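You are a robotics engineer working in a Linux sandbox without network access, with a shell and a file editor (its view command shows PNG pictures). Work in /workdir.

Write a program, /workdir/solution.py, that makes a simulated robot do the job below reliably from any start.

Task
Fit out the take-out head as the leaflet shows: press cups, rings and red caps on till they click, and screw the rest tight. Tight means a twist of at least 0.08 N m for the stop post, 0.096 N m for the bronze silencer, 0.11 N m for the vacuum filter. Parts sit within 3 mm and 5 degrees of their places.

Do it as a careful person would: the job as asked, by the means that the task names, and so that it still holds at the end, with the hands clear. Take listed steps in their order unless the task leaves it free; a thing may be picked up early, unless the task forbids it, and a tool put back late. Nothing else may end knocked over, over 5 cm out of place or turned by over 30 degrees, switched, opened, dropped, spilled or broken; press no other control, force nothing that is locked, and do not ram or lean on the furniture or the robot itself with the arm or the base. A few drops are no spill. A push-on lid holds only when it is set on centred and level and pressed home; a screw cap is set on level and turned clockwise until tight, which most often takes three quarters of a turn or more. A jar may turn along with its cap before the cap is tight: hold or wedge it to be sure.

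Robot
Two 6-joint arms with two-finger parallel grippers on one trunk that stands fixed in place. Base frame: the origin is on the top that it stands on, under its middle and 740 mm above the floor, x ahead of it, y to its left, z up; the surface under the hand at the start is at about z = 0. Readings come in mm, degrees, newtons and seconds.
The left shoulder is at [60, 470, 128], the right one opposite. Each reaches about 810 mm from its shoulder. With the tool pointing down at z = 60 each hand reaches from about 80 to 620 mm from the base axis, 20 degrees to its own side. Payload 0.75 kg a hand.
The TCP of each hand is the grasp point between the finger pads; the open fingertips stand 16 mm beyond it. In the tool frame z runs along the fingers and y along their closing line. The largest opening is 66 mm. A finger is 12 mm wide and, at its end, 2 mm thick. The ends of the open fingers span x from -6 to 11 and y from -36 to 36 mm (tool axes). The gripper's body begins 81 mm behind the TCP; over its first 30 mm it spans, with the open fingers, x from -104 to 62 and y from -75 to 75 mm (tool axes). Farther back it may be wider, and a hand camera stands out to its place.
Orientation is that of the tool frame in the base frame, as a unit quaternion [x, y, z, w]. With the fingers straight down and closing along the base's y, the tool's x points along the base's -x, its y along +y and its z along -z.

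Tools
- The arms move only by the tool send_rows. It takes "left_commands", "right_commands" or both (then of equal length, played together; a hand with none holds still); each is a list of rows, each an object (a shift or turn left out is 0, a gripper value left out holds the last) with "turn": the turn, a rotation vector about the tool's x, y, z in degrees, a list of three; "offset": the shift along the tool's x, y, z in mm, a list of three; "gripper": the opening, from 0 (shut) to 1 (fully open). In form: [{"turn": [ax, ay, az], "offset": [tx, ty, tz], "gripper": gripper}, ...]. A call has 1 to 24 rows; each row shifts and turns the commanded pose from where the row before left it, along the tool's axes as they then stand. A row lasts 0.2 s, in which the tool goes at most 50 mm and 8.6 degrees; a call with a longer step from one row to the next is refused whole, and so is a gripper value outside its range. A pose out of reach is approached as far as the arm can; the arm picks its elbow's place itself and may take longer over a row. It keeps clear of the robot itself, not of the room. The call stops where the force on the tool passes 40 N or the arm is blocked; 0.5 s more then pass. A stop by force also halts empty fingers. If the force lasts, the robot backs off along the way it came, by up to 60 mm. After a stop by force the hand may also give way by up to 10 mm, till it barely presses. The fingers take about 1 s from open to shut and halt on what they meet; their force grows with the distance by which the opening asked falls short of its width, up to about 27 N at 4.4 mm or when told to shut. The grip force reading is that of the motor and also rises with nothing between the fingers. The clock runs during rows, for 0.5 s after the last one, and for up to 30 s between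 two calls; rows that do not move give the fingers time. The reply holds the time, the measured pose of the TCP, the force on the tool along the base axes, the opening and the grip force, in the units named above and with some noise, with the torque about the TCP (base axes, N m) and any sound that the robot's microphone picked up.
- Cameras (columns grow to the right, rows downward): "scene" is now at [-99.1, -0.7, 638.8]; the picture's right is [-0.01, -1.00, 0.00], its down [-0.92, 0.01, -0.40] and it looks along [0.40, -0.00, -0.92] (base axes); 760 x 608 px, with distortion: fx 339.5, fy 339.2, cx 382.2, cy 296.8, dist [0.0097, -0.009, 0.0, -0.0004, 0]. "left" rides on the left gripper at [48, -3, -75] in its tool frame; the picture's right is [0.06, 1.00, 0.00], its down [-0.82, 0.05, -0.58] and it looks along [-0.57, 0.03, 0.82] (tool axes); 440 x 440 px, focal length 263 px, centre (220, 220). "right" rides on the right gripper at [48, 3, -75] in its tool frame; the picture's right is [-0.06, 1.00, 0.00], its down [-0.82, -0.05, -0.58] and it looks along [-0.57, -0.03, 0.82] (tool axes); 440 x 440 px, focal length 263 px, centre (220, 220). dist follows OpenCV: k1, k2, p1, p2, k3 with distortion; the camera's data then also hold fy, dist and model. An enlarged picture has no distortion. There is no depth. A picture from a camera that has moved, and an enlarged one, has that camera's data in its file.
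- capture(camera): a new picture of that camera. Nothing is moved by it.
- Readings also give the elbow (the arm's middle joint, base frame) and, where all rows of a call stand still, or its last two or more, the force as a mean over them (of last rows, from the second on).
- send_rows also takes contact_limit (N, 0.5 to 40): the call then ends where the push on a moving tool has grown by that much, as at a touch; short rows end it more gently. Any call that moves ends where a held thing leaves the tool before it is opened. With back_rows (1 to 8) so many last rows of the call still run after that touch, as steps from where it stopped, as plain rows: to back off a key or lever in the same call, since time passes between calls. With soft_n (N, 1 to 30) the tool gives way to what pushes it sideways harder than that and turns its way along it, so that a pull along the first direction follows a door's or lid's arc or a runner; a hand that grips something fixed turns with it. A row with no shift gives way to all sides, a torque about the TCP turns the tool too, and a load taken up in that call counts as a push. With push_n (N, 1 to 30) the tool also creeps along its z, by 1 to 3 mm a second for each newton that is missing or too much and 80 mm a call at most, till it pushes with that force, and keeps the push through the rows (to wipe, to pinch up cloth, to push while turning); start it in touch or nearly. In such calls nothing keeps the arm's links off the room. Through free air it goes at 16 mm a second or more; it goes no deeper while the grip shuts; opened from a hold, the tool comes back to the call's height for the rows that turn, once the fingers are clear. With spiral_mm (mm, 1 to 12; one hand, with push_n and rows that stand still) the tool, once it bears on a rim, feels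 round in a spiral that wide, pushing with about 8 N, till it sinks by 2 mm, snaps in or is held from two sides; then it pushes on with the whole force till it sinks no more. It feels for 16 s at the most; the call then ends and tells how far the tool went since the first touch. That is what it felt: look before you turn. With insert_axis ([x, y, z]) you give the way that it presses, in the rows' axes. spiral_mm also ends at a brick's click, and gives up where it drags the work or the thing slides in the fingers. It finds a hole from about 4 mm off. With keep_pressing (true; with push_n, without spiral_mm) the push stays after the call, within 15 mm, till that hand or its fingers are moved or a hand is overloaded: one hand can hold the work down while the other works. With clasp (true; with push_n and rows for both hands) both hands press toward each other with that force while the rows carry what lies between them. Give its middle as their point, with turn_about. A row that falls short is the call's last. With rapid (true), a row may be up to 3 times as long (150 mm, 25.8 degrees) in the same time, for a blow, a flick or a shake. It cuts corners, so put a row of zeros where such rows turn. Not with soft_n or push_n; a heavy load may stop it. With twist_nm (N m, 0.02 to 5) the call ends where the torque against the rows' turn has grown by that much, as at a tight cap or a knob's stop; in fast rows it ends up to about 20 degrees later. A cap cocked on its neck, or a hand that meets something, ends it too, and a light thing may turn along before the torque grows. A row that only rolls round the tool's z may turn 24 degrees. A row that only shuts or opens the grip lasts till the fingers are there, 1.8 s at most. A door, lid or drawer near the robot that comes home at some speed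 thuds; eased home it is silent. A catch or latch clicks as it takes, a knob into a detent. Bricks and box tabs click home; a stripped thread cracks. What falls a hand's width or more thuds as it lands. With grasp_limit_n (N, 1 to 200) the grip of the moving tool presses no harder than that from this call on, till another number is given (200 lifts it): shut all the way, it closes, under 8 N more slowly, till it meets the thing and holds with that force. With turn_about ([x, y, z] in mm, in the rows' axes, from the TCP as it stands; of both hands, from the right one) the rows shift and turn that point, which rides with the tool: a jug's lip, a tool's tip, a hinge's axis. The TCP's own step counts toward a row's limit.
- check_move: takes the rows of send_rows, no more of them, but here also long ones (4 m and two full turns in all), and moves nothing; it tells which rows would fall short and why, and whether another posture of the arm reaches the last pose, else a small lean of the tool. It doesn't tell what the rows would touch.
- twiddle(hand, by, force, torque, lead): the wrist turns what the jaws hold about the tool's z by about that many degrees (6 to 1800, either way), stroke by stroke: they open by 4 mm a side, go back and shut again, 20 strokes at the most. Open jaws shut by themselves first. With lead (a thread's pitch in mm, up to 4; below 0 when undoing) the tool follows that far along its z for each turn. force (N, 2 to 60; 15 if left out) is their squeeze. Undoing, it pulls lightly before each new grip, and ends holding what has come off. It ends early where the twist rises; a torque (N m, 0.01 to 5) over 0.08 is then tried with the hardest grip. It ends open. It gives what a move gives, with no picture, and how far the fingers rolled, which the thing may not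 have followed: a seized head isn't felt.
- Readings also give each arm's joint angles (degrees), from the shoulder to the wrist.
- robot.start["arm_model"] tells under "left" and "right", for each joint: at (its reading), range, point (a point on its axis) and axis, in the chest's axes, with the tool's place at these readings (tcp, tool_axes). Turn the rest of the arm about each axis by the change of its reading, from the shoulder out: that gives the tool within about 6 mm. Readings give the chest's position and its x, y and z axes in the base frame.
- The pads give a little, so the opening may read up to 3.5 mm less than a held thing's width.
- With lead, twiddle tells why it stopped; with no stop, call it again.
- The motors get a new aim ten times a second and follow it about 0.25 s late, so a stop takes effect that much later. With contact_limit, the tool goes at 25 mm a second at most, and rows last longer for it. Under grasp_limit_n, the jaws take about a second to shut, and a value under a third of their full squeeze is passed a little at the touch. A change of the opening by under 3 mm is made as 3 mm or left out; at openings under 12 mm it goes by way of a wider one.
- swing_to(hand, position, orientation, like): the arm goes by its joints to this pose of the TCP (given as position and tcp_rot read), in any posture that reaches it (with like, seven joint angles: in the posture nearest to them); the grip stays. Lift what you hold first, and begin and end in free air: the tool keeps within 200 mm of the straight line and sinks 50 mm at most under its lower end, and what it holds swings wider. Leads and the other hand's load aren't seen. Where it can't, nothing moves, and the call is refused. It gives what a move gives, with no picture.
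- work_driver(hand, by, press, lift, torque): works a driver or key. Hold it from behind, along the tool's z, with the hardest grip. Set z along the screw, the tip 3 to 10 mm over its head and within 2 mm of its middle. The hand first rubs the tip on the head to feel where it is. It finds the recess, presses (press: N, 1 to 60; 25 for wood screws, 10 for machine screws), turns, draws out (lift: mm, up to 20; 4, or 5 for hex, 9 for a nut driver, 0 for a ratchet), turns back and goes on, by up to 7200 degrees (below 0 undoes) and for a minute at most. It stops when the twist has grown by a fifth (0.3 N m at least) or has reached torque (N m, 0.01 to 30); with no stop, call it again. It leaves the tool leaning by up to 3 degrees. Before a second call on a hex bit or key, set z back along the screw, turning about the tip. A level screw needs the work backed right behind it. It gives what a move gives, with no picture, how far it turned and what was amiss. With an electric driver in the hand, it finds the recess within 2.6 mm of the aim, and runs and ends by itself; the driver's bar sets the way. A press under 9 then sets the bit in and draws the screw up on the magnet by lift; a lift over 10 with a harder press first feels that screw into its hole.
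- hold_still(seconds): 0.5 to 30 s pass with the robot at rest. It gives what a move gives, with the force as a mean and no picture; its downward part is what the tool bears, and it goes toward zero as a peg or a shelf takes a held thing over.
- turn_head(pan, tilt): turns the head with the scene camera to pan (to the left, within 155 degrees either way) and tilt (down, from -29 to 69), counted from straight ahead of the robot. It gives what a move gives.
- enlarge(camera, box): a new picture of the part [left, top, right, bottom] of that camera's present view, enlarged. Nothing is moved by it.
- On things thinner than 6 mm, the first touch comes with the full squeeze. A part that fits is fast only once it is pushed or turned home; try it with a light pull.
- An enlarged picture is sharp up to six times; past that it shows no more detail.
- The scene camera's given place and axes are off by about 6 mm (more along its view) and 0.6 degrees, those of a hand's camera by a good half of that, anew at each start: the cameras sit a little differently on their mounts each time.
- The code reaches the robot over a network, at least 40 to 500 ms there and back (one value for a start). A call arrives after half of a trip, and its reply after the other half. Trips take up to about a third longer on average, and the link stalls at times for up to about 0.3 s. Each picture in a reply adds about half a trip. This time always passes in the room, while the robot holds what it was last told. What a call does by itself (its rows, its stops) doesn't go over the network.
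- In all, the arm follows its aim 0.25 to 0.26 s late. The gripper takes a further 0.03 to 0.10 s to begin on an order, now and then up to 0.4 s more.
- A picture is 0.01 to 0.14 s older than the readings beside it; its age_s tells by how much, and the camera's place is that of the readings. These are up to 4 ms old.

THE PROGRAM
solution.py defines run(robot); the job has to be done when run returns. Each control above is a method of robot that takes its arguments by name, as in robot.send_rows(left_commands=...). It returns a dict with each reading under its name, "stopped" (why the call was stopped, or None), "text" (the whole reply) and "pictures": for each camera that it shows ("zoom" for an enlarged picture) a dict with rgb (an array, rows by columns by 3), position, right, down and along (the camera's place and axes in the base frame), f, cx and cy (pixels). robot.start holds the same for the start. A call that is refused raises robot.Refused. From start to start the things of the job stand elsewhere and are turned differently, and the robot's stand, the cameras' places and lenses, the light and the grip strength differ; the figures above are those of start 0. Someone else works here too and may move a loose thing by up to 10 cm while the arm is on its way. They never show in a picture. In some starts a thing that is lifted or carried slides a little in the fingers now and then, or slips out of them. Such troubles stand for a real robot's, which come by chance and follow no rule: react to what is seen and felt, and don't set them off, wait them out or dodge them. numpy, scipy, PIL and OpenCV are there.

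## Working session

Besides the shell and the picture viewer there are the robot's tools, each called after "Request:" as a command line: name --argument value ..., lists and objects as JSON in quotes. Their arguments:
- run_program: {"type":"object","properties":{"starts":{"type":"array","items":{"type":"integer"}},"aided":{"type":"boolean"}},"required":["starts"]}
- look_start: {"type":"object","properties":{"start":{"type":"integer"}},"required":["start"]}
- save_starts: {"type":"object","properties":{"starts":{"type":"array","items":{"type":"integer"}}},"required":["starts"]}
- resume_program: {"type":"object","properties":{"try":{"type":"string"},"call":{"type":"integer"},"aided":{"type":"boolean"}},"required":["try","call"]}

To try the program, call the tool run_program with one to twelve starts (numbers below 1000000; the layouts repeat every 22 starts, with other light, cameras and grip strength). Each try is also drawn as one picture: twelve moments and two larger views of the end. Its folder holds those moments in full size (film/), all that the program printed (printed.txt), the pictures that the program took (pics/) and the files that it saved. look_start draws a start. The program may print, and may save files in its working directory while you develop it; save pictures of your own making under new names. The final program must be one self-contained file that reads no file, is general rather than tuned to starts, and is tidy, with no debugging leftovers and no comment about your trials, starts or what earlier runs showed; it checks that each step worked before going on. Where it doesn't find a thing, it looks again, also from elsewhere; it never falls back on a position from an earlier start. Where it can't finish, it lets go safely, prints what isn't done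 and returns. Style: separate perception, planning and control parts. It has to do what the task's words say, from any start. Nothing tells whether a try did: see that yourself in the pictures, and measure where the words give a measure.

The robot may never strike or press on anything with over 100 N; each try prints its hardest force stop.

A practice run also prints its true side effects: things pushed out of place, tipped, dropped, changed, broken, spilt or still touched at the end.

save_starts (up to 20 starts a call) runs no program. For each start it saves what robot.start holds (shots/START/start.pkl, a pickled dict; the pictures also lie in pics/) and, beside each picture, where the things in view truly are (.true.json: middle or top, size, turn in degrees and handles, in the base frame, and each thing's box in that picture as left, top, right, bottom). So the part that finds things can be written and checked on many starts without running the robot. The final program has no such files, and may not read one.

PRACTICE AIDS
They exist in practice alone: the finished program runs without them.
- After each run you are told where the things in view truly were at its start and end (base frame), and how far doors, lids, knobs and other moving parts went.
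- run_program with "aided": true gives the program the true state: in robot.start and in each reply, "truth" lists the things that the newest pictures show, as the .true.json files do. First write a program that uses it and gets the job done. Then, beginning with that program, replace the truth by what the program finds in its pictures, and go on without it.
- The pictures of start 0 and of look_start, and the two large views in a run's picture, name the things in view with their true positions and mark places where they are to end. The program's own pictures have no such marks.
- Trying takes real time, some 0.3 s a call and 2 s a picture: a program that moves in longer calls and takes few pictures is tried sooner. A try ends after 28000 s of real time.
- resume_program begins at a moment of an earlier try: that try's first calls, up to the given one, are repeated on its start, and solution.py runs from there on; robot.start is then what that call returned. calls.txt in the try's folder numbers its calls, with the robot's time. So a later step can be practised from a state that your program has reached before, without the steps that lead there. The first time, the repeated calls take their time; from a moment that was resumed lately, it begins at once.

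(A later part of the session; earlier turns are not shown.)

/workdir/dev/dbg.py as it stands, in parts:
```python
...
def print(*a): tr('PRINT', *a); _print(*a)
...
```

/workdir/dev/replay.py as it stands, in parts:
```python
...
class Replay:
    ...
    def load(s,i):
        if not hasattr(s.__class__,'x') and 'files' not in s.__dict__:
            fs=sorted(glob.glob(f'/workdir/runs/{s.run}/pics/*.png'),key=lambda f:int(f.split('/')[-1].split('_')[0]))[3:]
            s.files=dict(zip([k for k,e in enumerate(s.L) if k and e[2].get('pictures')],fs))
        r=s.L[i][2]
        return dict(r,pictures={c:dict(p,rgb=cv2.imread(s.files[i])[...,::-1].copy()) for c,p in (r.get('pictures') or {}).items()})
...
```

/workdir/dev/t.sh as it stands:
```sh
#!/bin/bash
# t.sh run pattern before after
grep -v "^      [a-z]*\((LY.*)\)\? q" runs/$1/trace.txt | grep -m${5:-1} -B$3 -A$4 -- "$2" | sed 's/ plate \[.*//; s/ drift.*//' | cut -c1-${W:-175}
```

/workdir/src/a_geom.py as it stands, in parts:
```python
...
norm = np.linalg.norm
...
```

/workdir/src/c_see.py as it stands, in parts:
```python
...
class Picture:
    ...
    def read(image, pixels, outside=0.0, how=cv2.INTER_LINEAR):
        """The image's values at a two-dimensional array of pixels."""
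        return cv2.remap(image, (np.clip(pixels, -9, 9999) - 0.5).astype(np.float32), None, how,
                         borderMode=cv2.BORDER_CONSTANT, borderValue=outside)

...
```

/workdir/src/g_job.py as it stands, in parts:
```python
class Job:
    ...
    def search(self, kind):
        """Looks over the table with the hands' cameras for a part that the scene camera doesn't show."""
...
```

View /workdir/runs/023_start8/film.png

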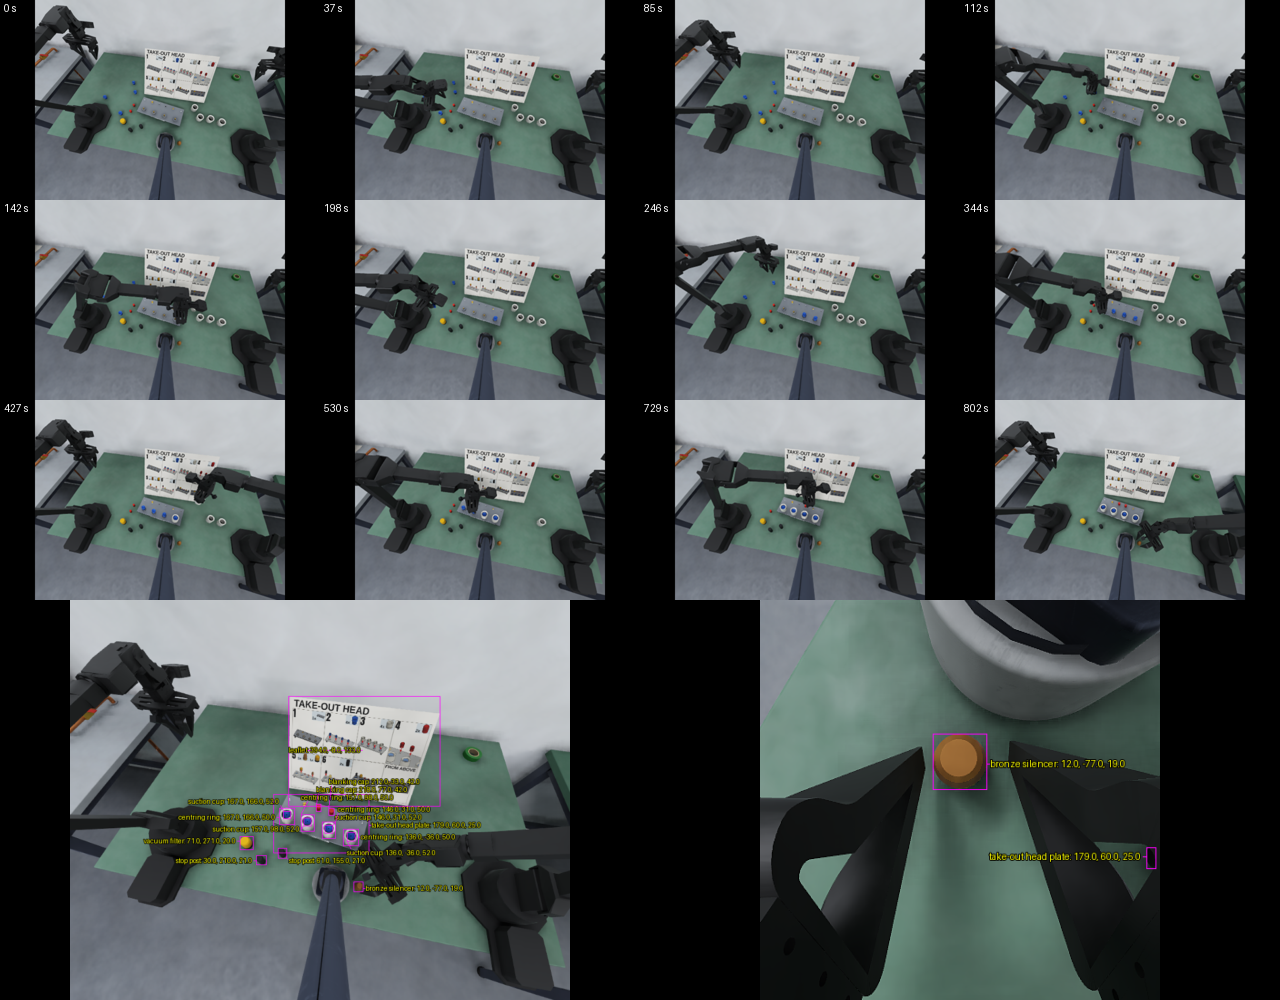

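```bash
cd /workdir; cat > dev/d1.py <<'E'
# summary of runs: d1.py PREFIX
import glob,re,sys,pickle,numpy as np
np.set_printoptions(precision=1,suppress=True,linewidth=220)
for f in sorted(glob.glob(f'runs/{sys.argv[1]}*/trace.txt')):
    T=open(f).read(); print('==',f.split('/')[1])
    out=[]
    for blk in re.split(r'\n(?=#\d+ fit ==)',T)[1:]:
        kind=re.search(r'=+ \w+ (\w+)',blk).group(1)[:3]
        gap=re.findall(r'gap (\S+)',blk); 
        n_line=len(re.findall('sight_held',blk)); F=[float(x) for x in re.findall(r"'force': (\S+?)}",blk)]
        tz=[float(x) for x in re.findall(r'roll 5 .*? tz (\S+)',blk)]
        pl=re.findall(r'sight_plate (?:left|right).*? plate \[(.*?)\]',blk)
        mv=np.array(pl[-1].split(),float)-np.array(pl[0].split(),float) if pl else np.zeros(3)
        s=f"{kind}{'*' if 'set_down' in blk else ''} h{n_line} g{gap[-1] if gap else '-'}"
        if tz: s+=f" t{max(tz):.2f}/{len(tz)}"
        elif F: s+=f" F{max(F):.0f}"+('' if 'snap' in blk else ' NOSNAP')
        if abs(mv).max()>1.5: s+=f" MV{mv}"
        for w in ('press_again','screw_again','search','Setback','out of reach','stopped'):
            if w in blk: s+=' '+w.upper()
        out.append(s)
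    print(' | '.join(out))
E
python3 dev/d1.py 023; python3 dev/c7.py 023
```

```text
== 023_start1
cup* h3 g0.52 F6 | cup h2 g0.59 F6 | cup h2 g0.53 F6 | cup h2 g0.63 F6 | rin h2 g0.14 F10 | rin h2 g0.01 F10 | rin h2 g0.10 F6 | rin* h3 g0.14 F8 | cap* h3 g-0.28 | cap h2 g0.71 F2 | sil h2 g0.77 t0.27/1 MV[ 2.1 -1.1  0.5] STOPPED | fil h2 g-0.04 t0.42/3 STOPPED | pos* h3 g0.45 t0.24/1 STOPPED | pos h2 g0.32 t0.38/5 STOPPED
== 023_start10
cup h0 g- SETBACK | cup* h3 g-0.27 F2 | cup* h3 g0.00 F6 | cup h2 g0.56 F6 | cup h2 g0.60 F8 | rin h2 g0.06 F10 | rin h2 g-0.00 F8 | rin h2 g0.04 F8 | rin h2 g0.15 F10 | cap* h3 g-0.46 F2 | cap h2 g-0.31 F2 | sil h2 g-0.02 t0.29/5 STOPPED | fil h2 g0.11 t0.26/2 STOPPED | pos* h3 g-0.61 t0.23/1 STOPPED | pos h2 g0.31 t0.27/3 STOPPED
== 023_start13
cup* h3 g0.83 F4 | cup* h3 g0.78 F8 | cup h2 g0.18 F6 | cup h2 g0.55 F6 | rin h2 g0.18 F8 | rin h2 g0.23 F10 | rin h2 g0.24 F6 | rin* h3 g0.19 F8 | cap* h3 g0.11 F2 | cap h2 g-0.14 F2 | sil h2 g-0.05 t0.28/4 STOPPED | fil h2 g0.28 t0.35/5 STOPPED | pos* h3 g0.35 t0.28/2 MV[1.5 0.1 0.2] STOPPED | pos h2 g-0.13 t0.22/2 STOPPED
== 023_start14
cup* h3 g0.36 F6 | cup h2 g0.65 F4 | cup h2 g0.53 F8 | cup h2 g0.69 F6 | rin h2 g0.21 F8 | rin h2 g0.23 F10 | rin h2 g0.24 F10 | rin* h3 g0.03 F10 | cap h2 g-0.71 F4 | cap h2 g-0.46 F2 | sil h2 g0.41 t0.28/3 MV[ 2.3 -1.4  0.5] STOPPED | fil h2 g0.06 t0.30/1 SCREW_AGAIN STOPPED | pos* h3 g-0.08 t0.21/2 STOPPED | pos h2 g-0.02 t0.22/2 STOPPED
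== 023_start16
cup* h3 g0.22 F10 | cup* h3 g0.33 F8 | cup h2 g0.33 F6 | cup h2 g0.24 F4 | rin h2 g0.39 F8 | rin h2 g0.21 F4 | rin h2 g0.17 F8 | rin h2 g0.25 F6 | cap* h3 g-0.50 F6 | cap h2 g-0.20 F4 | sil h2 g0.15 t0.26/2 STOPPED | fil h2 g0.27 t0.31/2 MV[ 1.1  2.2 -0.4] SCREW_AGAIN STOPPED | pos* h3 g-0.42 t0.21/2 STOPPED | pos h2 g-0.05 t0.25/3 STOPPED
== 023_start2
cup* h3 g0.37 F4 | cup h2 g0.55 F8 | cup h3 g0.81 F4 | cup h2 g0.71 F4 | rin h2 g0.01 F8 | rin h2 g0.08 F8 | rin h2 g-0.05 F10 | rin* h3 g0.26 F12 | cap h2 g-0.18 F2 | cap h2 g-0.19 F2 | sil h2 g0.44 t0.26/2 STOPPED | fil h2 g0.21 t0.57/3 STOPPED | pos* h3 g0.25 t0.21/2 STOPPED | pos h2 g0.32 t0.24/1 STOPPED
== 023_start20
cup* h3 g0.30 F6 MV[  1.9 -10.2   0.6] | cup* h3 g0.15 F4 | cup h2 g0.12 F6 | cup h2 g0.32 F6 | rin h2 g0.24 F10 | rin h2 g-0.19 F8 | rin h2 g-0.04 F4 | rin* h3 g0.29 F8 | cap h2 g-0.43 F4 | cap h2 g-0.99 F2 | sil h2 g0.51 t0.26/3 MV[ 1.6 -0.   0.7] STOPPED | fil h2 g0.16 t0.28/2 MV[ 2.1  0.8 -1.1] STOPPED | pos* h3 g0.00 t0.24/1 STOPPED | pos h2 g-0.44 t0.22/1 STOPPED
== 023_start3
cup* h3 g0.42 F8 | cup* h3 g0.05 F4 | cup h2 g0.52 F4 | cup h2 g0.77 F8 | rin h2 g0.29 F6 | rin h2 g-0.01 F10 | rin h2 g0.06 F8 | rin h2 g0.13 F12 | cap* h3 g-0.20 F2 | cap h2 g-0.22 F6 | sil h2 g0.60 t0.29/2 MV[3.2 0.3 0.8] STOPPED | fil h2 g0.34 t0.35/4 MV[ 1.6  0.7 -0.6] STOPPED | pos* h3 g0.15 t0.22/1 STOPPED | pos h2 g0.01 t0.24/1 STOPPED
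== 023_start4
cup* h3 g0.60 F6 | cup* h3 g0.57 F4 | cup h2 g0.60 F8 | cup h2 g0.83 F8 | rin h2 g0.24 F4 | rin h2 g-0.05 F8 | rin h2 g-0.02 F6 | rin h2 g0.17 F8 | cap* h3 g-0.15 F2 | cap h2 g-0.71 F6 | sil h2 g0.38 t0.31/1 STOPPED | fil h2 g0.19 t0.30/2 MV[0.2 2.4 0.1] STOPPED | pos* h3 g0.19 t0.32/3 STOPPED | pos h2 g0.06 t0.25/4 STOPPED
== 023_start5
cup* h3 g0.57 F2 | cup h2 g0.35 F6 | cup h2 g0.28 F8 | cup h2 g0.17 F4 | rin h2 g0.45 F8 | rin h2 g0.28 F8 | rin h2 g0.39 F10 | rin* h3 g-0.03 F6 | cap h2 g-0.76 F2 | cap h2 g-0.06 F4 | sil h2 g-0.03 t0.33/1 MV[ 2.7 -1.2  0.4] STOPPED | fil h2 g-0.22 t0.27/4 MV[1.  2.8 0. ] STOPPED | pos* h3 g-0.07 t0.23/4 MV[ 1.6 -1.3  0.5] STOPPED | pos h2 g-0.27 t0.24/2 STOPPED
== 023_start8
cup h2 g0.87 F8 | cup h2 g0.69 F4 | cup h2 g0.66 F6 | cup h2 g0.56 F8 | rin h2 g0.07 F6 | rin h2 g0.09 F10 | rin* h3 g0.00 F8 | rin* h3 g0.07 F6 | cap h2 g-0.88 F2 | cap h2 g0.08 F2 | sil h0 g- SETBACK OUT OF REACH STOPPED
== 023_start9
cup* h3 g0.17 F8 | cup* h1 g- SETBACK | cup h2 g0.40 F2 | cup* h3 g0.55 F4 | cup h2 g0.42 F6 | rin h2 g0.29 MV[ 0.2 -2.3 -0. ] | rin h2 g0.09 F8 | rin h2 g-0.07 F8 | rin h2 g-0.08 F6 | cap h2 g-0.93 F4 | cap* h3 g-1.03 F2 | sil h2 g0.07 t0.32/5 MV[1.9 0.1 0.6] STOPPED | fil h2 g-0.00 t0.31/3 STOPPED | pos* h3 g-0.24 t0.28/3 STOPPED | pos h2 g-0.52 t0.24/2 STOPPED
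10 248 l cup d [-1. -3.  3.] tilt 0 1 z 136->138
10 617 l filter d [  7. -12.   3.] tilt 1 1 z 136->151
14 118 l cup d [-4. -1. -3.] tilt 0 1 z 133->128
14 149 l cup d [-1. -4. -3.] tilt 1 0 z 134->131
16 278 r ring d [0. 1. 6.] tilt 0 4 z 108->98
2 156 l cup d [-1. -1.  3.] tilt 1 1 z 136->138
3 91 r cup d [ 0.  0. -5.] tilt 0 1 z 90->77
3 426 r ring d [-10.   4.   4.] tilt 0 1 z 135->125
4 193 l cup d [6. 3. 3.] tilt 0 1 z 137->141
4 235 l cup d [-5. -2.  3.] tilt 0 1 z 137->136
4 607 l filter d [  4. -21.   3.] tilt 0 0 z 138->144
4 654 l post d [ 9. -8.  3.] tilt 0 1 z 137->140
8 192 l cup d [0. 0. 3.] tilt 0 2 z 135->135
9 282 l cup d [-2.  1. -3.] tilt 1 0 z 136->131
9 635 l filter d [ 7. 15. -4.] tilt 0 0 z 133->128
```

```bash
cd /workdir; cat runs/023*/trace.txt | grep -o "heard: [a-z ,]*" | sort | uniq -c; W=200 dev/t.sh 023_start20 "fit ====" 0 42 | tail -26; echo;  W=200 dev/t.sh 023_start2 "vacuum filter (" 0 50
```

```text
    120 heard: snap
   #67 bear {'sink': 2.5} [ 0.67  0.48 -0.17] F [0.8, -2.7, 5.2] w 11.6
   #68 bear {'sink': 2.5} [ 0.67  0.69 -0.67] F [-0.4, -1.1, 9.9] w 11.6
   #71 set_down cup q1.00 [252.    0.   12.5]
#72 pick cup q1.00 [252.    0.   12.5]
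   #71 plan_route n 23 clr 55 to [230.   0. 230.   0.   0.   0.]
   #73 reachable right roll 105 lean 0 place None clr 12.3 cost -6.8 rank 0
   #74 plan_route n 25 clr 69 to [507.  68. 135. 105.   0.   0.]
   #77 settle miss [-1.12  0.87 -0.8 ]
   #78 sight_around cup q0.98 [253.9   0.1  13.8] moved [1.94 0.13 1.33] n=14
   #79 settle miss [ 0.23  0.01 -0.08]
   #80 sight_again cup q0.98 [254.6  -0.2  13.7] sup 1.00 len 93 m 153 w 1.00 step [ 0.68 -0.31 -0.15 -0.    0.12 -0.  ]
   #82 pick right w 11.4 held [ 1.48 -0.   18.41] pivot 0
   #83 reachable right roll 0 lean 0 place None clr 4.0 cost -4.0 rank 0
   #83 plan_route n 15 clr 66 to [369.  74. 135.   0.   0.   0.]
   #85 settle miss [-0.56 -0.18  0.29]
   #87 sight_held True foot [ 0.73 -0.23 19.73] pivot -1.7 sup 0.70 len 69 m 107 w 0.68 step [ 0.16 -0.04 -0.17 -0.16 -0.15  0.  ]
   #87 sight_plate right True sup 0.93 len 75 m 187 w 1.00 step [-0.67 -0.72  0.64  0.1   0.03  0.02]
   #88 settle miss [ 0.32  0.08 -1.06]
   #89 sight_held True foot [ 1.2  -0.   17.71] pivot -0.3 sup 0.83 len 80 m 132 w 0.99 step [-0.06  0.04  0.11  0.09 -0.06 -0.  ]
   #90 bear {'sink': 2.5} [ 1.47 -0.36 11.59] F [1.5, 1.2, 5.6] w 16.5
   #91 bear {'sink': 2.5} [ 1.34 -0.25  9.39] F [1.6, 2.2, 5.4] w 16.5
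   #92 bear {'sink': 2.5} [ 1.22 -0.14  8.9 ] F [-0.2, 0.7, 10.2] w 16.5
   #93 bear {'sink': 1.0, 'force': 2.0} [ 0.61 -0.93  6.2 ] F [0.5, 1.7, 5.2] w 16.5
   #94 bear {'sink': 1.0, 'force': 4.0} [ 0.38 -0.73  1.66] F [0.3, 3.0, 7.5] w 16.5
      >> #95 ['heard: snap']
   #95 bear {'sink': 1.0, 'force': 6.0} [ 0.34 -0.61  0.19] F [0.7, 4.8, 21.6] w 16.6

#513 fit =========== vacuum filter (36, 70) t=730
#513 pick filter q0.99 [ 75.7 320.4  21.4]
   #513 plan_route n 18 clr 59 to [230.   0. 230.   0.   0.   0.]
   #515 reachable left roll 0 lean 0 place None clr 13.3 cost -11.2 rank 0
   #516 plan_route n 12 clr 49 to [151. -84. 135.   0.   0.   0.]
   #518 settle miss [ 0.2   1.66 -0.3 ]
   #519 sight_around filter q1.00 [ 75.7 319.4  21.3] moved [-0.04 -0.96 -0.1 ] n=3
   #520 settle miss [0.83 0.17 0.34]
   #521 sight_again filter q1.00 [ 74.7 319.   20.9] sup 0.99 len 170 m 215 w 1.00 step [-0.95 -0.51 -0.41 -0.12 -0.05 -0.  ]
   #523 settle miss [ 0.02 -0.01 -1.21]
   #524 sight_again filter q1.00 [ 74.6 319.1  20.8] sup 0.94 len 161 m 202 w 1.00 step [-0.1   0.09 -0.09 -0.06  0.03 -0.  ]
   #526 pick left w 27.3 held [-0.07 -0.   28.08] pivot 1
   #526 plan_stroke (np.int64(150), np.int64(-150))
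   #526 plan_route n 24 clr 39 to [407. -71. 135. 150.   0.   0.]
   #529 settle miss [-1.2   0.02  1.8 ]
   #531 sight_held True foot [-0.19  0.   28.41] pivot 0.6 sup 0.63 len 90 m 166 w 1.00 step [-0.03 -0.01  0.05 -0.01 -0.04  0.  ]
   #531 sight_plate left True sup 0.93 len 276 m 352 w 1.00 step [-0.38  0.05  0.26  0.08  0.08  0.07]
   #534 settle miss [ 0.02 -0.23 -0.07]
   #535 sight_held True foot [-0.18  0.01 28.43] pivot 0.5 sup 0.66 len 94 m 168 w 1.00 step [ 0.01 -0.    0.01  0.   -0.04 -0.  ]
   #536 bear {'sink': 2.5} [-0.02  0.28  6.82] F [0.9, -0.8, 5.2] w 27.3
   #537 bear {'sink': 2.5} [-0.34  0.18  5.13] F [1.1, -2.2, 12.1] w 27.3
   #538 bear {'sink': 2.5} [-0.34  0.09  5.12] F [1.0, -3.9, 15.8] w 27.3
   #539 bear {'sink': 1.0, 'force': 2.0} [-0.44  0.09  5.12] F [1.1, -4.3, 17.7] w 27.3
   #540 roll 300 roll -149 tz 0.01 z 63.8 w 27.3
   #543 roll -300 roll 150 tz 0.02 z 63.6 w 39.4
   #545 roll 300 roll -149 tz 0.07 z 62.3 w 27.5
   #547 roll -300 roll 149 tz -0.02 z 62.5 w 39.4
   #549 roll 300 roll -150 tz 0.06 z 62.0 w 27.5
   #551 roll -300 roll 149 tz -0.05 z 62.0 w 39.7
      >> #553 ['stopped in row 10 (left hand): the torque grew by the amount asked; the commanded pose is now the measured one']
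   #553 roll 300 roll -25 tz -0.19 z 61.7 w 27.3
   #554 roll 5 roll -28 tz 0.21 z 61.6 w 27.3
   #555 roll 5 roll -33 tz 0.20 z 61.5 w 27.3
   #556 roll 5 roll -37 tz 0.57 z 61.4 w 27.5
   #560 sight_plate left True sup 0.97 len 740 m 884 w 1.00 step [ 0.44  0.55 -0.09 -0.14  0.07 -0.04]
   #560 sight_fitted gap 0.21 sup 1.00 len 154 m 199 w 1.00 step [ 0.06 -0.01 -9.64 -0.15  0.05  0.  ]
#561 fit =========== stop post (36, -124) t=818
#561 pick post q1.00 [ 70.2 197.4  20.9]
   #561 reachable left roll 0 lean 0 place None clr 15.8 cost -0.6 rank 0
   #563 plan_route n 7 clr 51 to [273. -88. 135.   0.   0.   0.]
   #567 settle miss [ 0.28 -0.48  0.03]
   #568 sight_around post q1.00 [ 69.8 196.4  21.1] moved [-0.36 -0.96  0.25] n=2
   #569 settle miss [0.39 0.07 1.02]
   #570 sight_again post q1.00 [ 69.  196.7  22. ] sup 0.99 len 143 m 200 w 1.00 step [-0.82  0.25  0.89 -0.2  -0.03 -0.  ]
   #572 pick left w 17.6 held [-0.15 -0.   27.93] pivot 0
#573 set_down left for right
   #573 reachable left roll 0 lean 0 place [300.   0.   0.] clr 27.8 cost -31.0 rank 0
   #573 plan_route n 12 clr 35 to [528. -63. 135.   0.   0.   0.]
   #577 settle miss [ 0.64  0.53 -0.08]
   #578 sight_held True foot [ 0.04 -0.   28.12] pivot 0.4 sup 0.98 len 46 m 125 w 1.00 step [ 0. -0. -0. -0.  0.  0.]
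   #579 settle miss [ 0.25  1.18 -0.03]
```

```bash
cd /workdir; cat > dev/d2.py <<'E'
# plate movement from truth: d2.py PREFIX
import glob,sys,pickle,numpy as np
for f in sorted(glob.glob(f'runs/{sys.argv[1]}*/log.pkl')):
    L=pickle.load(open(f,'rb')); last=None; out=[]
    for i,(n,kw,r) in enumerate(L):
        t=[t for t in r.get('truth',[]) if 'plate' in t['name']]
        if not t: continue
        c=np.r_[t[0]['centre'][:2],t[0]['yaw']]
        if last is not None and abs(c-last[0]).max()>=float(sys.argv[2]): out.append(f'{last[1]}->{i} {c-last[0]}')
        last=c,i
    print(f.split('/')[1],out)
E
python3 dev/d2.py 023 2; W=200 dev/t.sh 023_start20 "#95 bear" 0 8; grep -n "sight_plate" runs/023_start20/trace.txt | head -14 | cut -c1-220
```

```text
023_start1 ['541->542 [2. 1. 0.]']
023_start10 []
023_start13 []
023_start14 []
023_start16 []
023_start2 []
023_start20 ['96->97 [ 4. -2.  1.]', '97->98 [-2. -9. -1.]']
023_start3 ['595->596 [2. 2. 1.]']
023_start4 []
023_start5 []
023_start8 []
023_start9 ['611->612 [2. 1. 0.]']
   #95 bear {'sink': 1.0, 'force': 6.0} [ 0.34 -0.61  0.19] F [0.7, 4.8, 21.6] w 16.6
   #100 sight_plate right True sup 0.99 len 250 m 372 w 1.00 step [-1.38 -2.88 -0.18 -0.06  0.35  0.51]
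   #100 sight_fitted gap 0.30 sup 1.00 len 78 m 141 w 1.00 step [-0.07 -0.07 -9.61  0.21 -0.23  0.  ]
#101 fit =========== suction cup (-28, -34) t=158
#101 pick cup q1.00 [138.8 277.2  12.6]
   #101 plan_route n 16 clr 55 to [230.   0. 230.   0.   0.   0.]
   #103 reachable left roll 0 lean 0 place None clr 12.9 cost -0.9 rank 0
   #104 plan_route n 10 clr 65 to [209. -68. 135.   0.   0.   0.]
   #106 settle miss [ 0.36  0.55 -0.14]
2:   #5 sight_plate scene True sup 1.00 len 432 m 608 w 1.00 step [  6.64  -2.3  -11.32   0.23  -0.74   0.19] plate [165.15 -10.19  15.22] 
21:   #10 sight_plate left True sup 0.92 len 474 m 580 w 1.00 step [ 1.81 -2.7  -3.94 -1.65 -2.59  0.24] plate [165.02 -10.17  15.23] [-1.93  0.12  0.28  2.59  1.17 -0.01]
24:   #15 sight_plate left True sup 0.97 len 335 m 424 w 1.00 step [ 0.28 -0.44 -1.06 -0.2  -0.31 -0.12] plate [164.77  -7.51  15.77] [-2.02 -0.44  0.96  2.79  1.03  0.38]
27:   #20 sight_plate left True sup 0.96 len 317 m 411 w 1.00 step [-0.12 -1.29  0.49 -0.26  0.16  0.14] plate [164.66  -7.02  15.92] [-1.9  -0.57  1.19  2.61  0.97  0.69]
30:   #25 sight_plate left True sup 0.90 len 474 m 533 w 1.00 step [ 0.16  1.08 -2.68  0.09  0.25 -0.06] plate [164.62 -10.27  15.49] [-1.85  0.09  0.2   2.6   1.32  0.3 ]
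35:   #31 sight_plate right True sup 1.00 len 407 m 545 w 1.00 step [-2.4  -0.12 -0.61 -0.03  2.65  0.11] plate [164.35 -10.33  15.45] [ 0.96  0.11 -0.22 -2.23 -1.26 -2.92]
38:   #36 sight_plate right True sup 1.00 len 401 m 562 w 1.00 step [ 0.93 -1.11 -0.    0.03 -0.69 -0.16] plate [164.96 -10.11  15.52] [ 0.8   0.72 -1.12 -2.07 -0.47 -3.26]
41:   #41 sight_plate right True sup 0.99 len 355 m 495 w 1.00 step [ 0.46 -1.11 -0.16 -0.22 -0.17  0.05] plate [165.08 -10.09  15.54] [ 0.77  0.67 -1.07 -2.01 -0.61 -3.31]
44:   #46 sight_plate right True sup 0.95 len 351 m 494 w 1.00 step [-0.46  1.4   3.12  0.11 -0.05  0.01] plate [162.5  -11.76  15.31] [ 1.1   0.1  -0.23 -2.05 -0.94 -2.8 ]
46:   #50 sight_plate scene True sup 0.99 len 430 m 604 w 1.00 step [ 0.13 -0.82 -0.66  0.04 -0.55  0.24] plate [162.99 -11.25  15.24] 
95:   #87 sight_plate right True sup 0.93 len 75 m 187 w 1.00 step [-0.67 -0.72  0.64  0.1   0.03  0.02] plate [162.56 -12.36  15.25] [ 1.1   0.13 -0.22 -2.05 -0.94 -2.79]
105:   #100 sight_plate right True sup 0.99 len 250 m 372 w 1.00 step [-1.38 -2.88 -0.18 -0.06  0.35  0.51] plate [164.46 -22.61  15.8 ] [ 1.16  0.09 -0.21 -2.13 -1.01 -2.74]
141:   #141 sight_plate right True sup 0.98 len 196 m 264 w 1.00 step [ 0.06 -0.35  0.16  0.08  0.11 -0.01] plate [164.75 -23.06  15.79] [ 1.17  0.09 -0.19 -2.17 -1.02 -2.72]
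152:   #161 sight_plate right True sup 0.99 len 260 m 410 w 1.00 step [-0.02  0.   -0.39 -0.04 -0.07 -0.07] plate [164.59 -22.99  15.71] [ 1.16  0.07 -0.21 -2.13 -1.   -2.73]
```

```bash
cd /workdir; cat > dev/d3.py <<'E'
# d3.py RUN a b : calls with truth of nearest part and plate
import pickle,sys,numpy as np
L=pickle.load(open(f'runs/{sys.argv[1]}/log.pkl','rb'))
for i in range(int(sys.argv[2]),int(sys.argv[3])+1):
    n,kw,r=L[i]
    if n!='send_rows': print(i,n); continue
    s='left' if 'left_commands' in kw else 'right'; c=kw[s+'_commands']
    T=r.get('truth',[]); P=[t for t in T if 'plate' in t['name']]; Q=[t for t in T if 'plate' not in t['name']]
    t=min(Q,key=lambda t:np.linalg.norm(np.array(t['centre'])-r[s+'_position'])) if Q else None
    print(i,r['t'],s[0],len(c),'G' if 'gripper' in c[0] else '',r[s+'_position'],'w',r[s+'_grip_width'],r[s+'_grip_force'],'F',r[s+'_force'],t and (t['name'].split()[1],t['centre'],t['tilt']),P and (P[0]['centre'],P[0]['yaw']),(r['stopped'] or '')[:40])
E
python3 dev/d3.py 023_start20 88 100; python3 - <<'E'
import pickle,numpy as np
L=pickle.load(open('/workdir/runs/023_start20/log.pkl','rb'))
for i in (96,97,98): print(i,[{k:np.round(v,1).tolist() for k,v in c.items()} for c in L[i][1]['right_commands']])
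E
```

```text
88 148.4 r 9  [162.1, -121.6, 70.2] w 16.3 32.8 F [-0.6, 2.5, 6.5] ('cup', [161.0, -117.0, 65.0], 1) ([162.0, -11.0, 25.0], -75.0) 
89 enlarge
90 149.4 r 1  [163.6, -121.7, 68.3] w 16.5 33.0 F [1.5, 1.2, 5.6] ('cup', [162.0, -117.0, 63.0], 1) ([162.0, -11.0, 25.0], -75.0) 
91 150.3 r 1  [163.5, -121.6, 66.1] w 16.5 32.9 F [1.6, 2.2, 5.4] ('cup', [162.0, -117.0, 61.0], 1) ([162.0, -11.0, 25.0], -75.0) 
92 151.1 r 1  [163.4, -121.5, 65.6] w 16.5 33.4 F [-0.2, 0.7, 10.2] ('cup', [162.0, -117.0, 60.0], 0) ([162.0, -11.0, 25.0], -75.0) 
93 151.9 r 1  [162.8, -122.3, 62.9] w 16.5 32.7 F [0.5, 1.7, 5.2] ('cup', [161.0, -117.0, 58.0], 1) ([162.0, -11.0, 25.0], -75.0) 
94 152.7 r 1  [162.6, -122.1, 58.4] w 16.5 33.0 F [0.3, 3.0, 7.5] ('cup', [161.0, -117.0, 53.0], 1) ([162.0, -11.0, 25.0], -75.0) 
95 153.5 r 1  [162.6, -122.0, 56.9] w 16.6 33.3 F [0.7, 4.8, 21.6] ('cup', [161.0, -117.0, 52.0], 0) ([162.0, -11.0, 25.0], -75.0) 
96 154.5 r 2  [162.4, -122.0, 56.8] w 16.6 32.8 F [0.3, 4.5, 3.4] ('cup', [161.0, -117.0, 52.0], 0) ([162.0, -11.0, 25.0], -75.0) 
97 155.6 r 1 G [162.5, -121.7, 56.7] w 31.4 0.1 F [-1.0, 0.5, -1.8] ('cup', [168.0, -119.0, 52.0], 0) ([166.0, -13.0, 25.0], -74.0) 
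98 157.8 r 8  [163.1, -121.8, 100.8] w 31.6 0.1 F [-1.1, 0.7, -7.5] ('cup', [164.0, -128.0, 52.0], 0) ([164.0, -22.0, 25.0], -75.0) 
99 capture
100 enlarge
96 [{'offset': [-2.6, 0.1, -6.7], 'turn': [0.0, -1.1, -0.1]}, {'offset': [-2.7, 0.1, -6.7], 'turn': [0.0, -1.1, -0.1]}]
97 [{'gripper': 0.5}]
98 [{'offset': [-4.7, 0.7, -13.8], 'turn': [-0.1, -1.9, -0.1]}, {'offset': [1.8, 0.1, 0.8], 'turn': [0.1, 0.6, -0.1]}, {'offset': [0.1, 0.1, -3.0], 'turn': [-0.0, 0.0, -0.0]}, {'offset': [0.1, 0.1, -4.0], 'turn': [-0.0, 0.0, -0.0]}, {'offset': [0.2, 0.2, -5.0], 'turn': [-0.0, 0.0, -0.0]}, {'offset': [0.2, 0.2, -7.0], 'turn': [-0.0, 0.0, -0.0]}, {'offset': [0.3, 0.3, -10.0], 'turn': [-0.0, 0.0, -0.1]}, {'offset': [0.4, 0.4, -13.1], 'turn': [-0.0, 0.0, -0.1]}]
```

```bash
cd /workdir; cat > dev/d4.py <<'E'
import glob,re,sys,pickle,numpy as np
for f in sorted(glob.glob(f'runs/{sys.argv[1]}*/trace.txt')):
    T=open(f).read(); out=[]
    for blk in re.split(r'\n(?=#\d+ fit ==)',T)[1:]:
        if 'cup' not in blk[:40] or 'bear' not in blk: continue
        w0=re.findall(r'pick \w+ w (\S+)',blk)[-1]; w=re.findall(r'bear .* w (\S+)',blk)[-1]; ft=re.findall(r'sight_held \w+ foot \[(.*?)\]',blk)[-2:]
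        if len(ft)==2: out.append(f"{w0}->{w} z{ft[0].split()[2]}->{ft[1].split()[2]}")
    print(f.split('/')[1],' | '.join(out))
E
python3 dev/d4.py 023
```

```text
023_start1 11.9->17.7 z19.58->19.17 | 12.2->18.0 z21.39->20.05 | 11.9->18.0 z20.21->19.82 | 12.2->18.0 z21.2->20.68
023_start10 10.5->16.2 z16.42->15.66 | 11.9->17.6 z20.66->20.69 | 11.9->17.6 z19.82->19.39 | 11.6->16.5 z19.67->17.93
023_start13 10.3->16.3 z16.92->16.3 | 12.2->17.5 z19.39->18.24 | 11.5->17.2 z18.71->18.32 | 11.5->17.7 z20.34->19.99
023_start14 12.1->18.2 z21.66->21.21 | 11.9->17.6 z19.29->19. | 12.1->17.6 z19.21->18.81 | 11.9->17.8 z19.9->19.51
023_start16 11.5->17.4 z20.13->20.01 | 11.5->17.8 z21.59->20.18 | 11.5->17.4 z19.27->18.81 | 11.8->17.8 z20.72->20.27
023_start2 11.9->17.8 z19.81->19.4 | 12.2->17.8 z21.44->19.63 | 12.4->18.1 z21.47->21.53 | 12.2->18.1 z22.43->21.02
023_start20 11.4->16.6 z19.73->17.71 | 11.4->17.6 z20.17->19.59 | 11.7->18.0 z21.59->21.21 | 11.7->17.8 z21.66->20.84
023_start3 12.1->16.2 z21.74->15.13 | 12.0->17.9 z20.92->20.36 | 12.2->17.9 z22.27->20.65 | 12.2->17.9 z21.16->20.09
023_start4 11.8->17.9 z21.88->20.43 | 11.8->17.9 z21.17->20.67 | 11.8->17.7 z20.96->20.44 | 11.8->17.9 z21.58->21.14
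023_start5 11.8->17.8 z21.34->20.04 | 11.8->17.6 z20.63->19.12 | 11.5->17.8 z21.07->19.91 | 11.8->17.8 z21.59->20.36
023_start8 11.4->17.3 z19.42->19.05 | 11.7->17.7 z20.99->19.44 | 11.9->17.7 z20.65->20.35 | 11.7->17.9 z21.87->21.36
023_start9 11.7->17.7 z20.73->20.2 | 11.4->17.4 z20.19->19.6 | 11.7->17.7 z20.4->19.87 | 11.4->16.6 z19.16->19.12
```

```bash
cd /workdir; sed -n 85,100p runs/023_start20/calls.txt | cut -c1-100; cp solution.py /tmp/sol_023.py; cat > solution.py <<'E'
def run(robot):
    robot.enlarge(camera='right', box=[110, 90, 330, 310])
    r = robot.send_rows(right_commands=[{'gripper': 0.5}])
    print([t for t in r['truth'] if 'plate' in t['name']])
    robot.enlarge(camera='right', box=[110, 90, 330, 310])
    robot.enlarge(camera='scene', box=[400, 240, 520, 360])
E
```

```text
85 145.5 s send_rows
86 145.6 s capture
87 145.8 s enlarge
88 148.4 s send_rows
89 148.5 s enlarge
90 149.4 s send_rows
91 150.3 s send_rows
92 151.1 s send_rows
93 151.9 s send_rows
94 152.7 s send_rows
95 153.5 s send_rows
96 154.5 s send_rows
97 155.6 s send_rows
98 157.8 s send_rows
99 157.9 s capture
100 158.1 s enlarge
```

Request:
resume_program --try "023_start20" --call 96 --aided true

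```text
start 20: the program ran to its end; ended at 156 s after 4 calls; force stops 0; side effects: to cup3 is still touched; picture: runs/024_start20/film.png
truly, at the start (base frame, mm): take-out head plate middle [162.0, -11.0, 25.0], turned -75.0 degrees; suction cup middle [235.0, 374.0, 13.0], turned -68.0 degrees; centring ring middle [120.0, -218.0, 18.0], turned -71.0 degrees; suction cup middle [300.0, 311.0, 13.0], turned -58.0 degrees; centring ring middle [98.0, -329.0, 18.0], turned -84.0 degrees; suction cup middle [141.0, 277.0, 13.0], turned -116.0 degrees; centring ring middle [256.0, -206.0, 18.0], turned -84.0 degrees; suction cup middle [262.0, 203.0, 13.0], turned -88.0 degrees; centring ring middle [238.0, -313.0, 18.0], turned -56.0 degrees; blanking cap middle [219.0, 239.0, 10.0], turned -125.0 degrees; stop post middle [30.0, 104.0, 21.0], turned -84.0 degrees; blanking cap middle [159.0, 208.0, 10.0], turned -68.0 degrees; stop post middle [99.0, 170.0, 21.0], turned -123.0 degrees; bronze silencer middle [193.0, -227.0, 19.0], turned -75.0 degrees; vacuum filter middle [76.0, 253.0, 20.0], turned -112.0 degrees; leaflet middle [392.0, 66.0, 133.0], turned -91.0 degrees
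truly, at the end (base frame, mm): take-out head plate middle [166.0, -13.0, 25.0], turned -74.0 degrees; suction cup middle [235.0, 374.0, 13.0], turned -68.0 degrees; centring ring middle [120.0, -218.0, 18.0], turned -71.0 degrees; suction cup middle [300.0, 311.0, 13.0], turned -58.0 degrees; centring ring middle [98.0, -329.0, 18.0], turned -84.0 degrees; suction cup middle [141.0, 277.0, 13.0], turned -116.0 degrees; centring ring middle [256.0, -206.0, 18.0], turned -84.0 degrees; suction cup middle [168.0, -119.0, 52.0], turned 158.0 degrees; centring ring middle [238.0, -313.0, 18.0], turned -56.0 degrees; blanking cap middle [219.0, 239.0, 10.0], turned -125.0 degrees; stop post middle [30.0, 104.0, 21.0], turned -84.0 degrees; blanking cap middle [159.0, 208.0, 10.0], turned -68.0 degrees; stop post middle [99.0, 170.0, 21.0], turned -123.0 degrees; bronze silencer middle [193.0, -227.0, 19.0], turned -75.0 degrees; vacuum filter middle [76.0, 253.0, 20.0], turned -112.0 degrees; leaflet middle [392.0, 66.0, 133.0], turned -91.0 degrees
[{'name': 'take-out head plate', 'centre': [166.0, -13.0, 25.0], 'size': [280.0, 112.0, 50.0], 'yaw': -74.0, 'tilt': 0, 'foot_top_z': [0.0, 50.0]}]
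```

```bash
cd /workdir; ls runs/024_start20/pics; python3 - <<'E'
import cv2,glob,numpy as np
fs=sorted(glob.glob('runs/024_start20/pics/*zoom*.png'))[-3:]
cv2.imwrite('v/a.png',np.hstack([cv2.resize((np.clip((cv2.imread(f)/255.)**.6*1.2,0,1)*255).astype(np.uint8),(520,520)) for f in fs]))
E
```

```text
118_zoom.json
118_zoom.png
120_zoom.json
120_zoom.png
121_zoom.json
121_zoom.png
```

View /workdir/v/a.png

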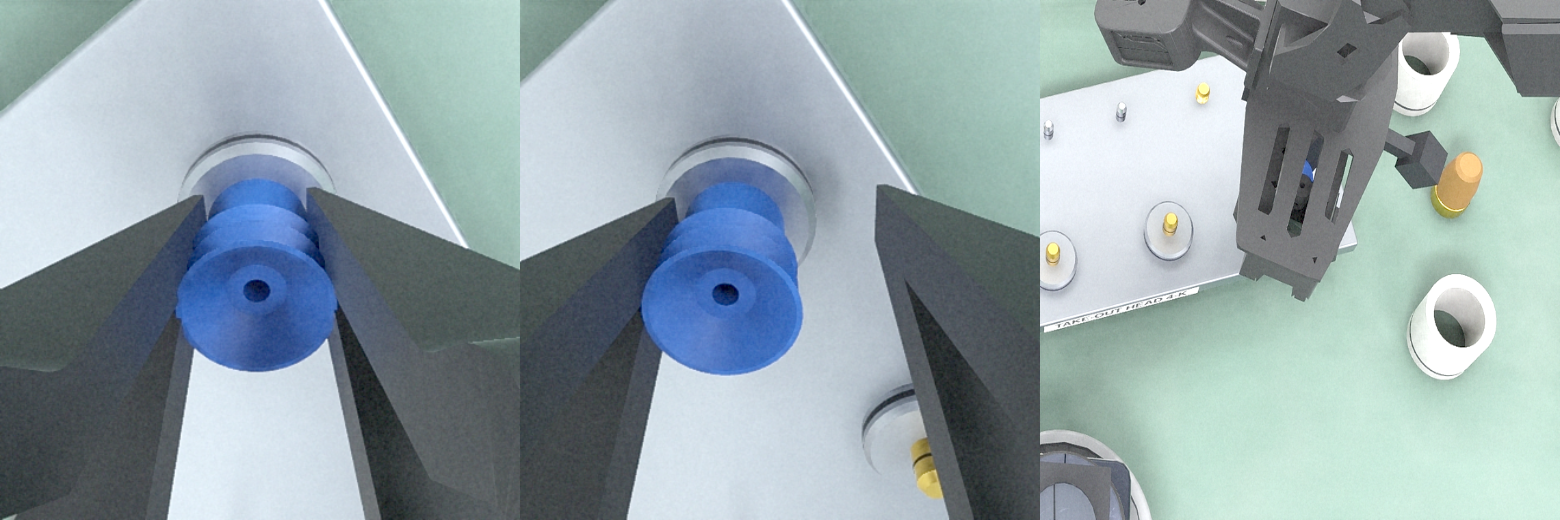

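```bash
cd /workdir; cp /tmp/sol_023.py solution.py; for r in 10 13 3; do echo == $r; grep -n "pick \(left\|right\)\|sight_held\|sight_again\|settle miss" runs/023_start$r/trace.txt | awk -F: '$1>45' | head -24 | grep -A12 -m1 -B3 "pick right" | cut -c1-130; done; python3 dev/d3.py 023_start13 80 96
```

```text
== 10
110:   #89 settle miss [ 2.66 -0.09  3.07] drift [ 0.09 -0.82 -0.64 -0.44 -0.05  0.26]
112:   #93 settle miss [-0.48  0.08 -1.  ] drift [ 0.18 -1.1  -0.12 -0.48 -0.27  0.31]
113:   #94 sight_again cup q0.98 [302.    0.9  13.1] sup 0.99 len 97 m 155 w 1.00 step [-0.13 -0.35 -0.51  0.08  0.1   0.  ]
114:   #96 pick right w 10.5 held [-0.63 -0.   17.08] pivot 1
117:   #100 settle miss [-1.1  -1.18 -0.42] drift [ 0.33 -1.21  0.12 -0.63 -0.2   0.58]
118:   #102 sight_held True foot [-1.55 -0.06 16.42] pivot 2.3 sup 0.86 len 82 m 120 w 0.69 step [-0.04  0.01  0.04  0.02  0.02 -0
120:   #113 settle miss [-0.65 -0.33  0.34] drift [ 0.31 -1.14 -0.29 -0.42  0.05  0.67]
121:   #114 sight_held True foot [-1.33 -0.14 15.66] pivot 2.4 sup 0.92 len 87 m 126 w 0.99 step [-0.07 -0.01  0.09 -0.05  0.03  0
137:   #132 settle miss [ 0.23 -0.59 -0.99] drift [ 0.08 -0.6   0.15 -0.36 -0.59  0.21]
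139:   #134 settle miss [ 0.92 -0.18  1.2 ] drift [ 0.11 -0.93  0.2  -0.7  -0.7   0.42]
140:   #135 sight_again cup q1.00 [184.7 264.5  13.1] sup 1.00 len 94 m 156 w 1.00 step [-0.27  0.12 -0.49 -0.12  0.07  0.  ]
141:   #137 pick left w 12.2 held [ 1.7  -0.   21.56] pivot -0
145:   #140 settle miss [-1.47  0.88 -0.05] drift [ 0.11 -0.94  0.23 -0.44 -0.32  0.22]
146:   #141 sight_held True foot [ 1.35  0.66 22.31] pivot -1.8 sup 0.82 len 82 m 110 w 0.70 step [ 0.04  0.09 -0.06  0.3  -0.01 -
147:   #142 settle miss [-0.13 -0.86  0.03] drift [ 0.11 -0.93  0.21 -0.28 -0.5   0.18]
== 13
85:   #75 settle miss [ 2.42 -2.12  0.04] drift [ 0.18 -0.74 -0.56 -0.12  0.45  0.38]
87:   #79 settle miss [-0.5   0.47 -1.92] drift [ 0.14 -0.85 -0.48  0.05  0.06  0.08]
88:   #80 sight_again cup q1.00 [302.5   0.4  13.5] sup 1.00 len 96 m 158 w 1.00 step [ 0.04 -0.14 -0.1   0.04  0.09 -0.  ]
89:   #82 pick right w 10.3 held [ 0.76  0.   17.09] pivot 0
92:   #86 settle miss [-0.54  0.04 -0.19] drift [ 0.61 -1.   -0.25 -0.66 -0.26  0.88]
93:   #88 sight_held True foot [ 0.52 -0.15 16.92] pivot -0.2 sup 0.85 len 85 m 137 w 0.68 step [-0.02 -0.01  0.   -0.04  0.08 -0.
95:   #95 settle miss [ 0.33 -0.16  0.01] drift [ 0.41 -0.94 -0.32 -0.67 -0.17  0.82]
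96:   #96 sight_held True foot [ 0.67 -0.17 16.3 ] pivot -0.1 sup 0.81 len 80 m 133 w 0.99 step [-0.13  0.01  0.2  -0.01 -0.07  0.
114:   #116 settle miss [-0.54  0.41  0.13] drift [ 0.05 -0.61 -0.74  0.07  0.47 -0.12]
116:   #118 settle miss [-0.33  0.22 -0.73] drift [ 0.15 -0.65 -0.5  -0.1   0.13  0.28]
117:   #119 sight_again cup q1.00 [272.4 207.4  14.1] sup 0.99 len 90 m 152 w 1.00 step [ 0.04  0.46 -0.63 -0.11 -0.02  0.  ]
118:   #121 pick left w 11.7 held [ 0.47  0.   19.38] pivot 0
122:   #124 settle miss [-0.16  0.12 -0.44] drift [ 0.22 -0.67 -0.37 -0.27  0.02  0.25]
123:   #125 sight_held True foot [ 0.3  -0.06 19.83] pivot 0.2 sup 0.88 len 84 m 137 w 0.68 step [-0.02 -0.01 -0.02 -0.04  0.1   0
124:   #126 settle miss [ 0.8  -1.27  1.53] drift [ 0.23 -0.59 -0.83 -0.33  0.21  0.24]
133:   #137 settle miss [-0.49 -0.11 -0.05] drift [ 0.24 -0.82 -0.53 -0.1   0.14  0.46]
== 3
86:   #76 settle miss [ 0.85  0.84 -1.68] drift [ 0.09  0.23 -0.67 -0.87  0.46  0.59]
88:   #80 settle miss [-0.91 -0.05 -0.5 ] drift [-0.05  0.01 -0.5  -0.92  0.21  0.35]
89:   #81 sight_again cup q0.98 [253.3   0.4  12. ] sup 1.00 len 89 m 155 w 1.00 step [-0.09  0.14 -0.91  0.03 -0.    0.  ]
90:   #83 pick right w 12.1 held [ 0.14  0.   20.52] pivot 0
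93:   #86 settle miss [-1.41  0.59 -1.42] drift [ 0.27 -0.06 -0.11 -1.   -0.38  0.44]
94:   #88 sight_held True foot [-0.01  0.16 21.74] pivot -1.6 sup 0.87 len 85 m 119 w 0.70 step [ 0.08  0.02 -0.11  0.09 -0.03 -0.
96:   #91 settle miss [-0.16 -0.34 -0.13] drift [-0.04 -0.1  -0.13 -0.76 -0.35  0.26]
97:   #92 sight_held True foot [ 0.28 -0.   15.13] pivot 0.7 sup 0.90 len 84 m 131 w 1.00 step [-0.2  -0.    0.39 -0.1  -0.2   0. 
120:   #117 settle miss [-1.06 -1.22  0.12] drift [-0.04 -0.91 -0.09  0.09 -0.2   0.01]
122:   #119 settle miss [ 0.14  0.42 -0.04] drift [-0.05 -0.8  -0.22 -0.05  0.06 -0.06]
123:   #120 sight_again cup q1.00 [265.6 267.   13.2] sup 1.00 len 95 m 160 w 1.00 step [ 0.25 -0.02 -0.38  0.1  -0.06 -0.  ]
124:   #122 pick left w 12.0 held [ 0.34 -0.   19.7 ] pivot 0
128:   #125 settle miss [-1.09  0.2  -0.96] drift [ 0.29 -0.59 -0.39 -0.66  0.41  0.36]
129:   #126 sight_held True foot [ 0.29  0.14 19.94] pivot 0.1 sup 0.93 len 91 m 146 w 0.70 step [ 0.01  0.02 -0.02  0.05  0.02  0
130:   #127 settle miss [ 1.16  0.22 -0.2 ] drift [ 0.16 -0.74 -0.08 -0.65 -0.06  0.36]
139:   #138 settle miss [-0.94 -0.65 -0.42] drift [ 0.13  0.01 -0.24 -1.01  0.03  0.65]
80 enlarge
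81 158.1 r 1 G [299.5, 5.3, 18.4] w 10.6 32.9 F [-0.8, -0.7, 5.2] ('cup', [300.0, 4.0, 13.0], 1) ([165.0, -40.0, 25.0], -96.0) 
82 161.2 r 11  [299.3, 5.8, 132.1] w 10.3 33.0 F [0.2, 0.4, -7.5] ('cup', [300.0, 4.0, 127.0], 2) ([165.0, -40.0, 25.0], -96.0) 
83 check_move
84 162.5 r 1  [299.9, 6.1, 136.9] w 10.3 32.4 F [-0.5, -2.7, -6.9] ('cup', [300.0, 4.0, 132.0], 2) ([165.0, -40.0, 25.0], -96.0) 
85 165.4 r 10  [123.6, -134.9, 132.3] w 10.6 33.5 F [2.8, 12.3, 0.5] ('cup', [126.0, -136.0, 128.0], 1) ([165.0, -40.0, 25.0], -96.0) 
86 167.8 r 8  [123.7, -136.1, 101.7] w 10.3 33.2 F [-1.5, 1.5, 5.2] ('cup', [126.0, -137.0, 97.0], 1) ([165.0, -40.0, 25.0], -96.0) 
87 capture
88 enlarge
89 171.3 r 8  [125.4, -137.2, 67.5] w 16.1 32.9 F [0.3, 0.3, 6.0] ('cup', [127.0, -138.0, 63.0], 1) ([165.0, -40.0, 25.0], -96.0) 
90 173.2 r 5  [124.5, -136.4, 79.3] w 16.3 33.0 F [2.3, 0.0, -8.9] ('cup', [126.0, -137.0, 75.0], 1) ([165.0, -40.0, 25.0], -96.0) 
91 175.6 r 8  [123.2, -136.0, 68.5] w 16.3 32.9 F [-1.0, 2.1, 6.8] ('cup', [125.0, -137.0, 64.0], 1) ([165.0, -40.0, 25.0], -96.0) 
92 177.2 r 4  [123.3, -136.5, 78.2] w 16.3 33.2 F [0.4, 0.7, -8.8] ('cup', [125.0, -138.0, 74.0], 1) ([165.0, -40.0, 25.0], -96.0) 
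93 179.6 r 8  [125.0, -137.2, 68.8] w 16.3 33.1 F [0.7, 1.6, 5.6] ('cup', [127.0, -138.0, 64.0], 0) ([165.0, -40.0, 25.0], -96.0) 
94 181.2 r 4  [124.9, -137.7, 79.5] w 16.3 32.7 F [0.5, 1.2, -9.4] ('cup', [127.0, -138.0, 75.0], 1) ([165.0, -40.0, 25.0], -96.0) 
95 183.7 r 8  [124.6, -137.0, 68.2] w 16.3 32.6 F [-0.5, 0.0, 5.1] ('cup', [126.0, -138.0, 64.0], 1) ([165.0, -40.0, 25.0], -96.0) 
96 enlarge
```

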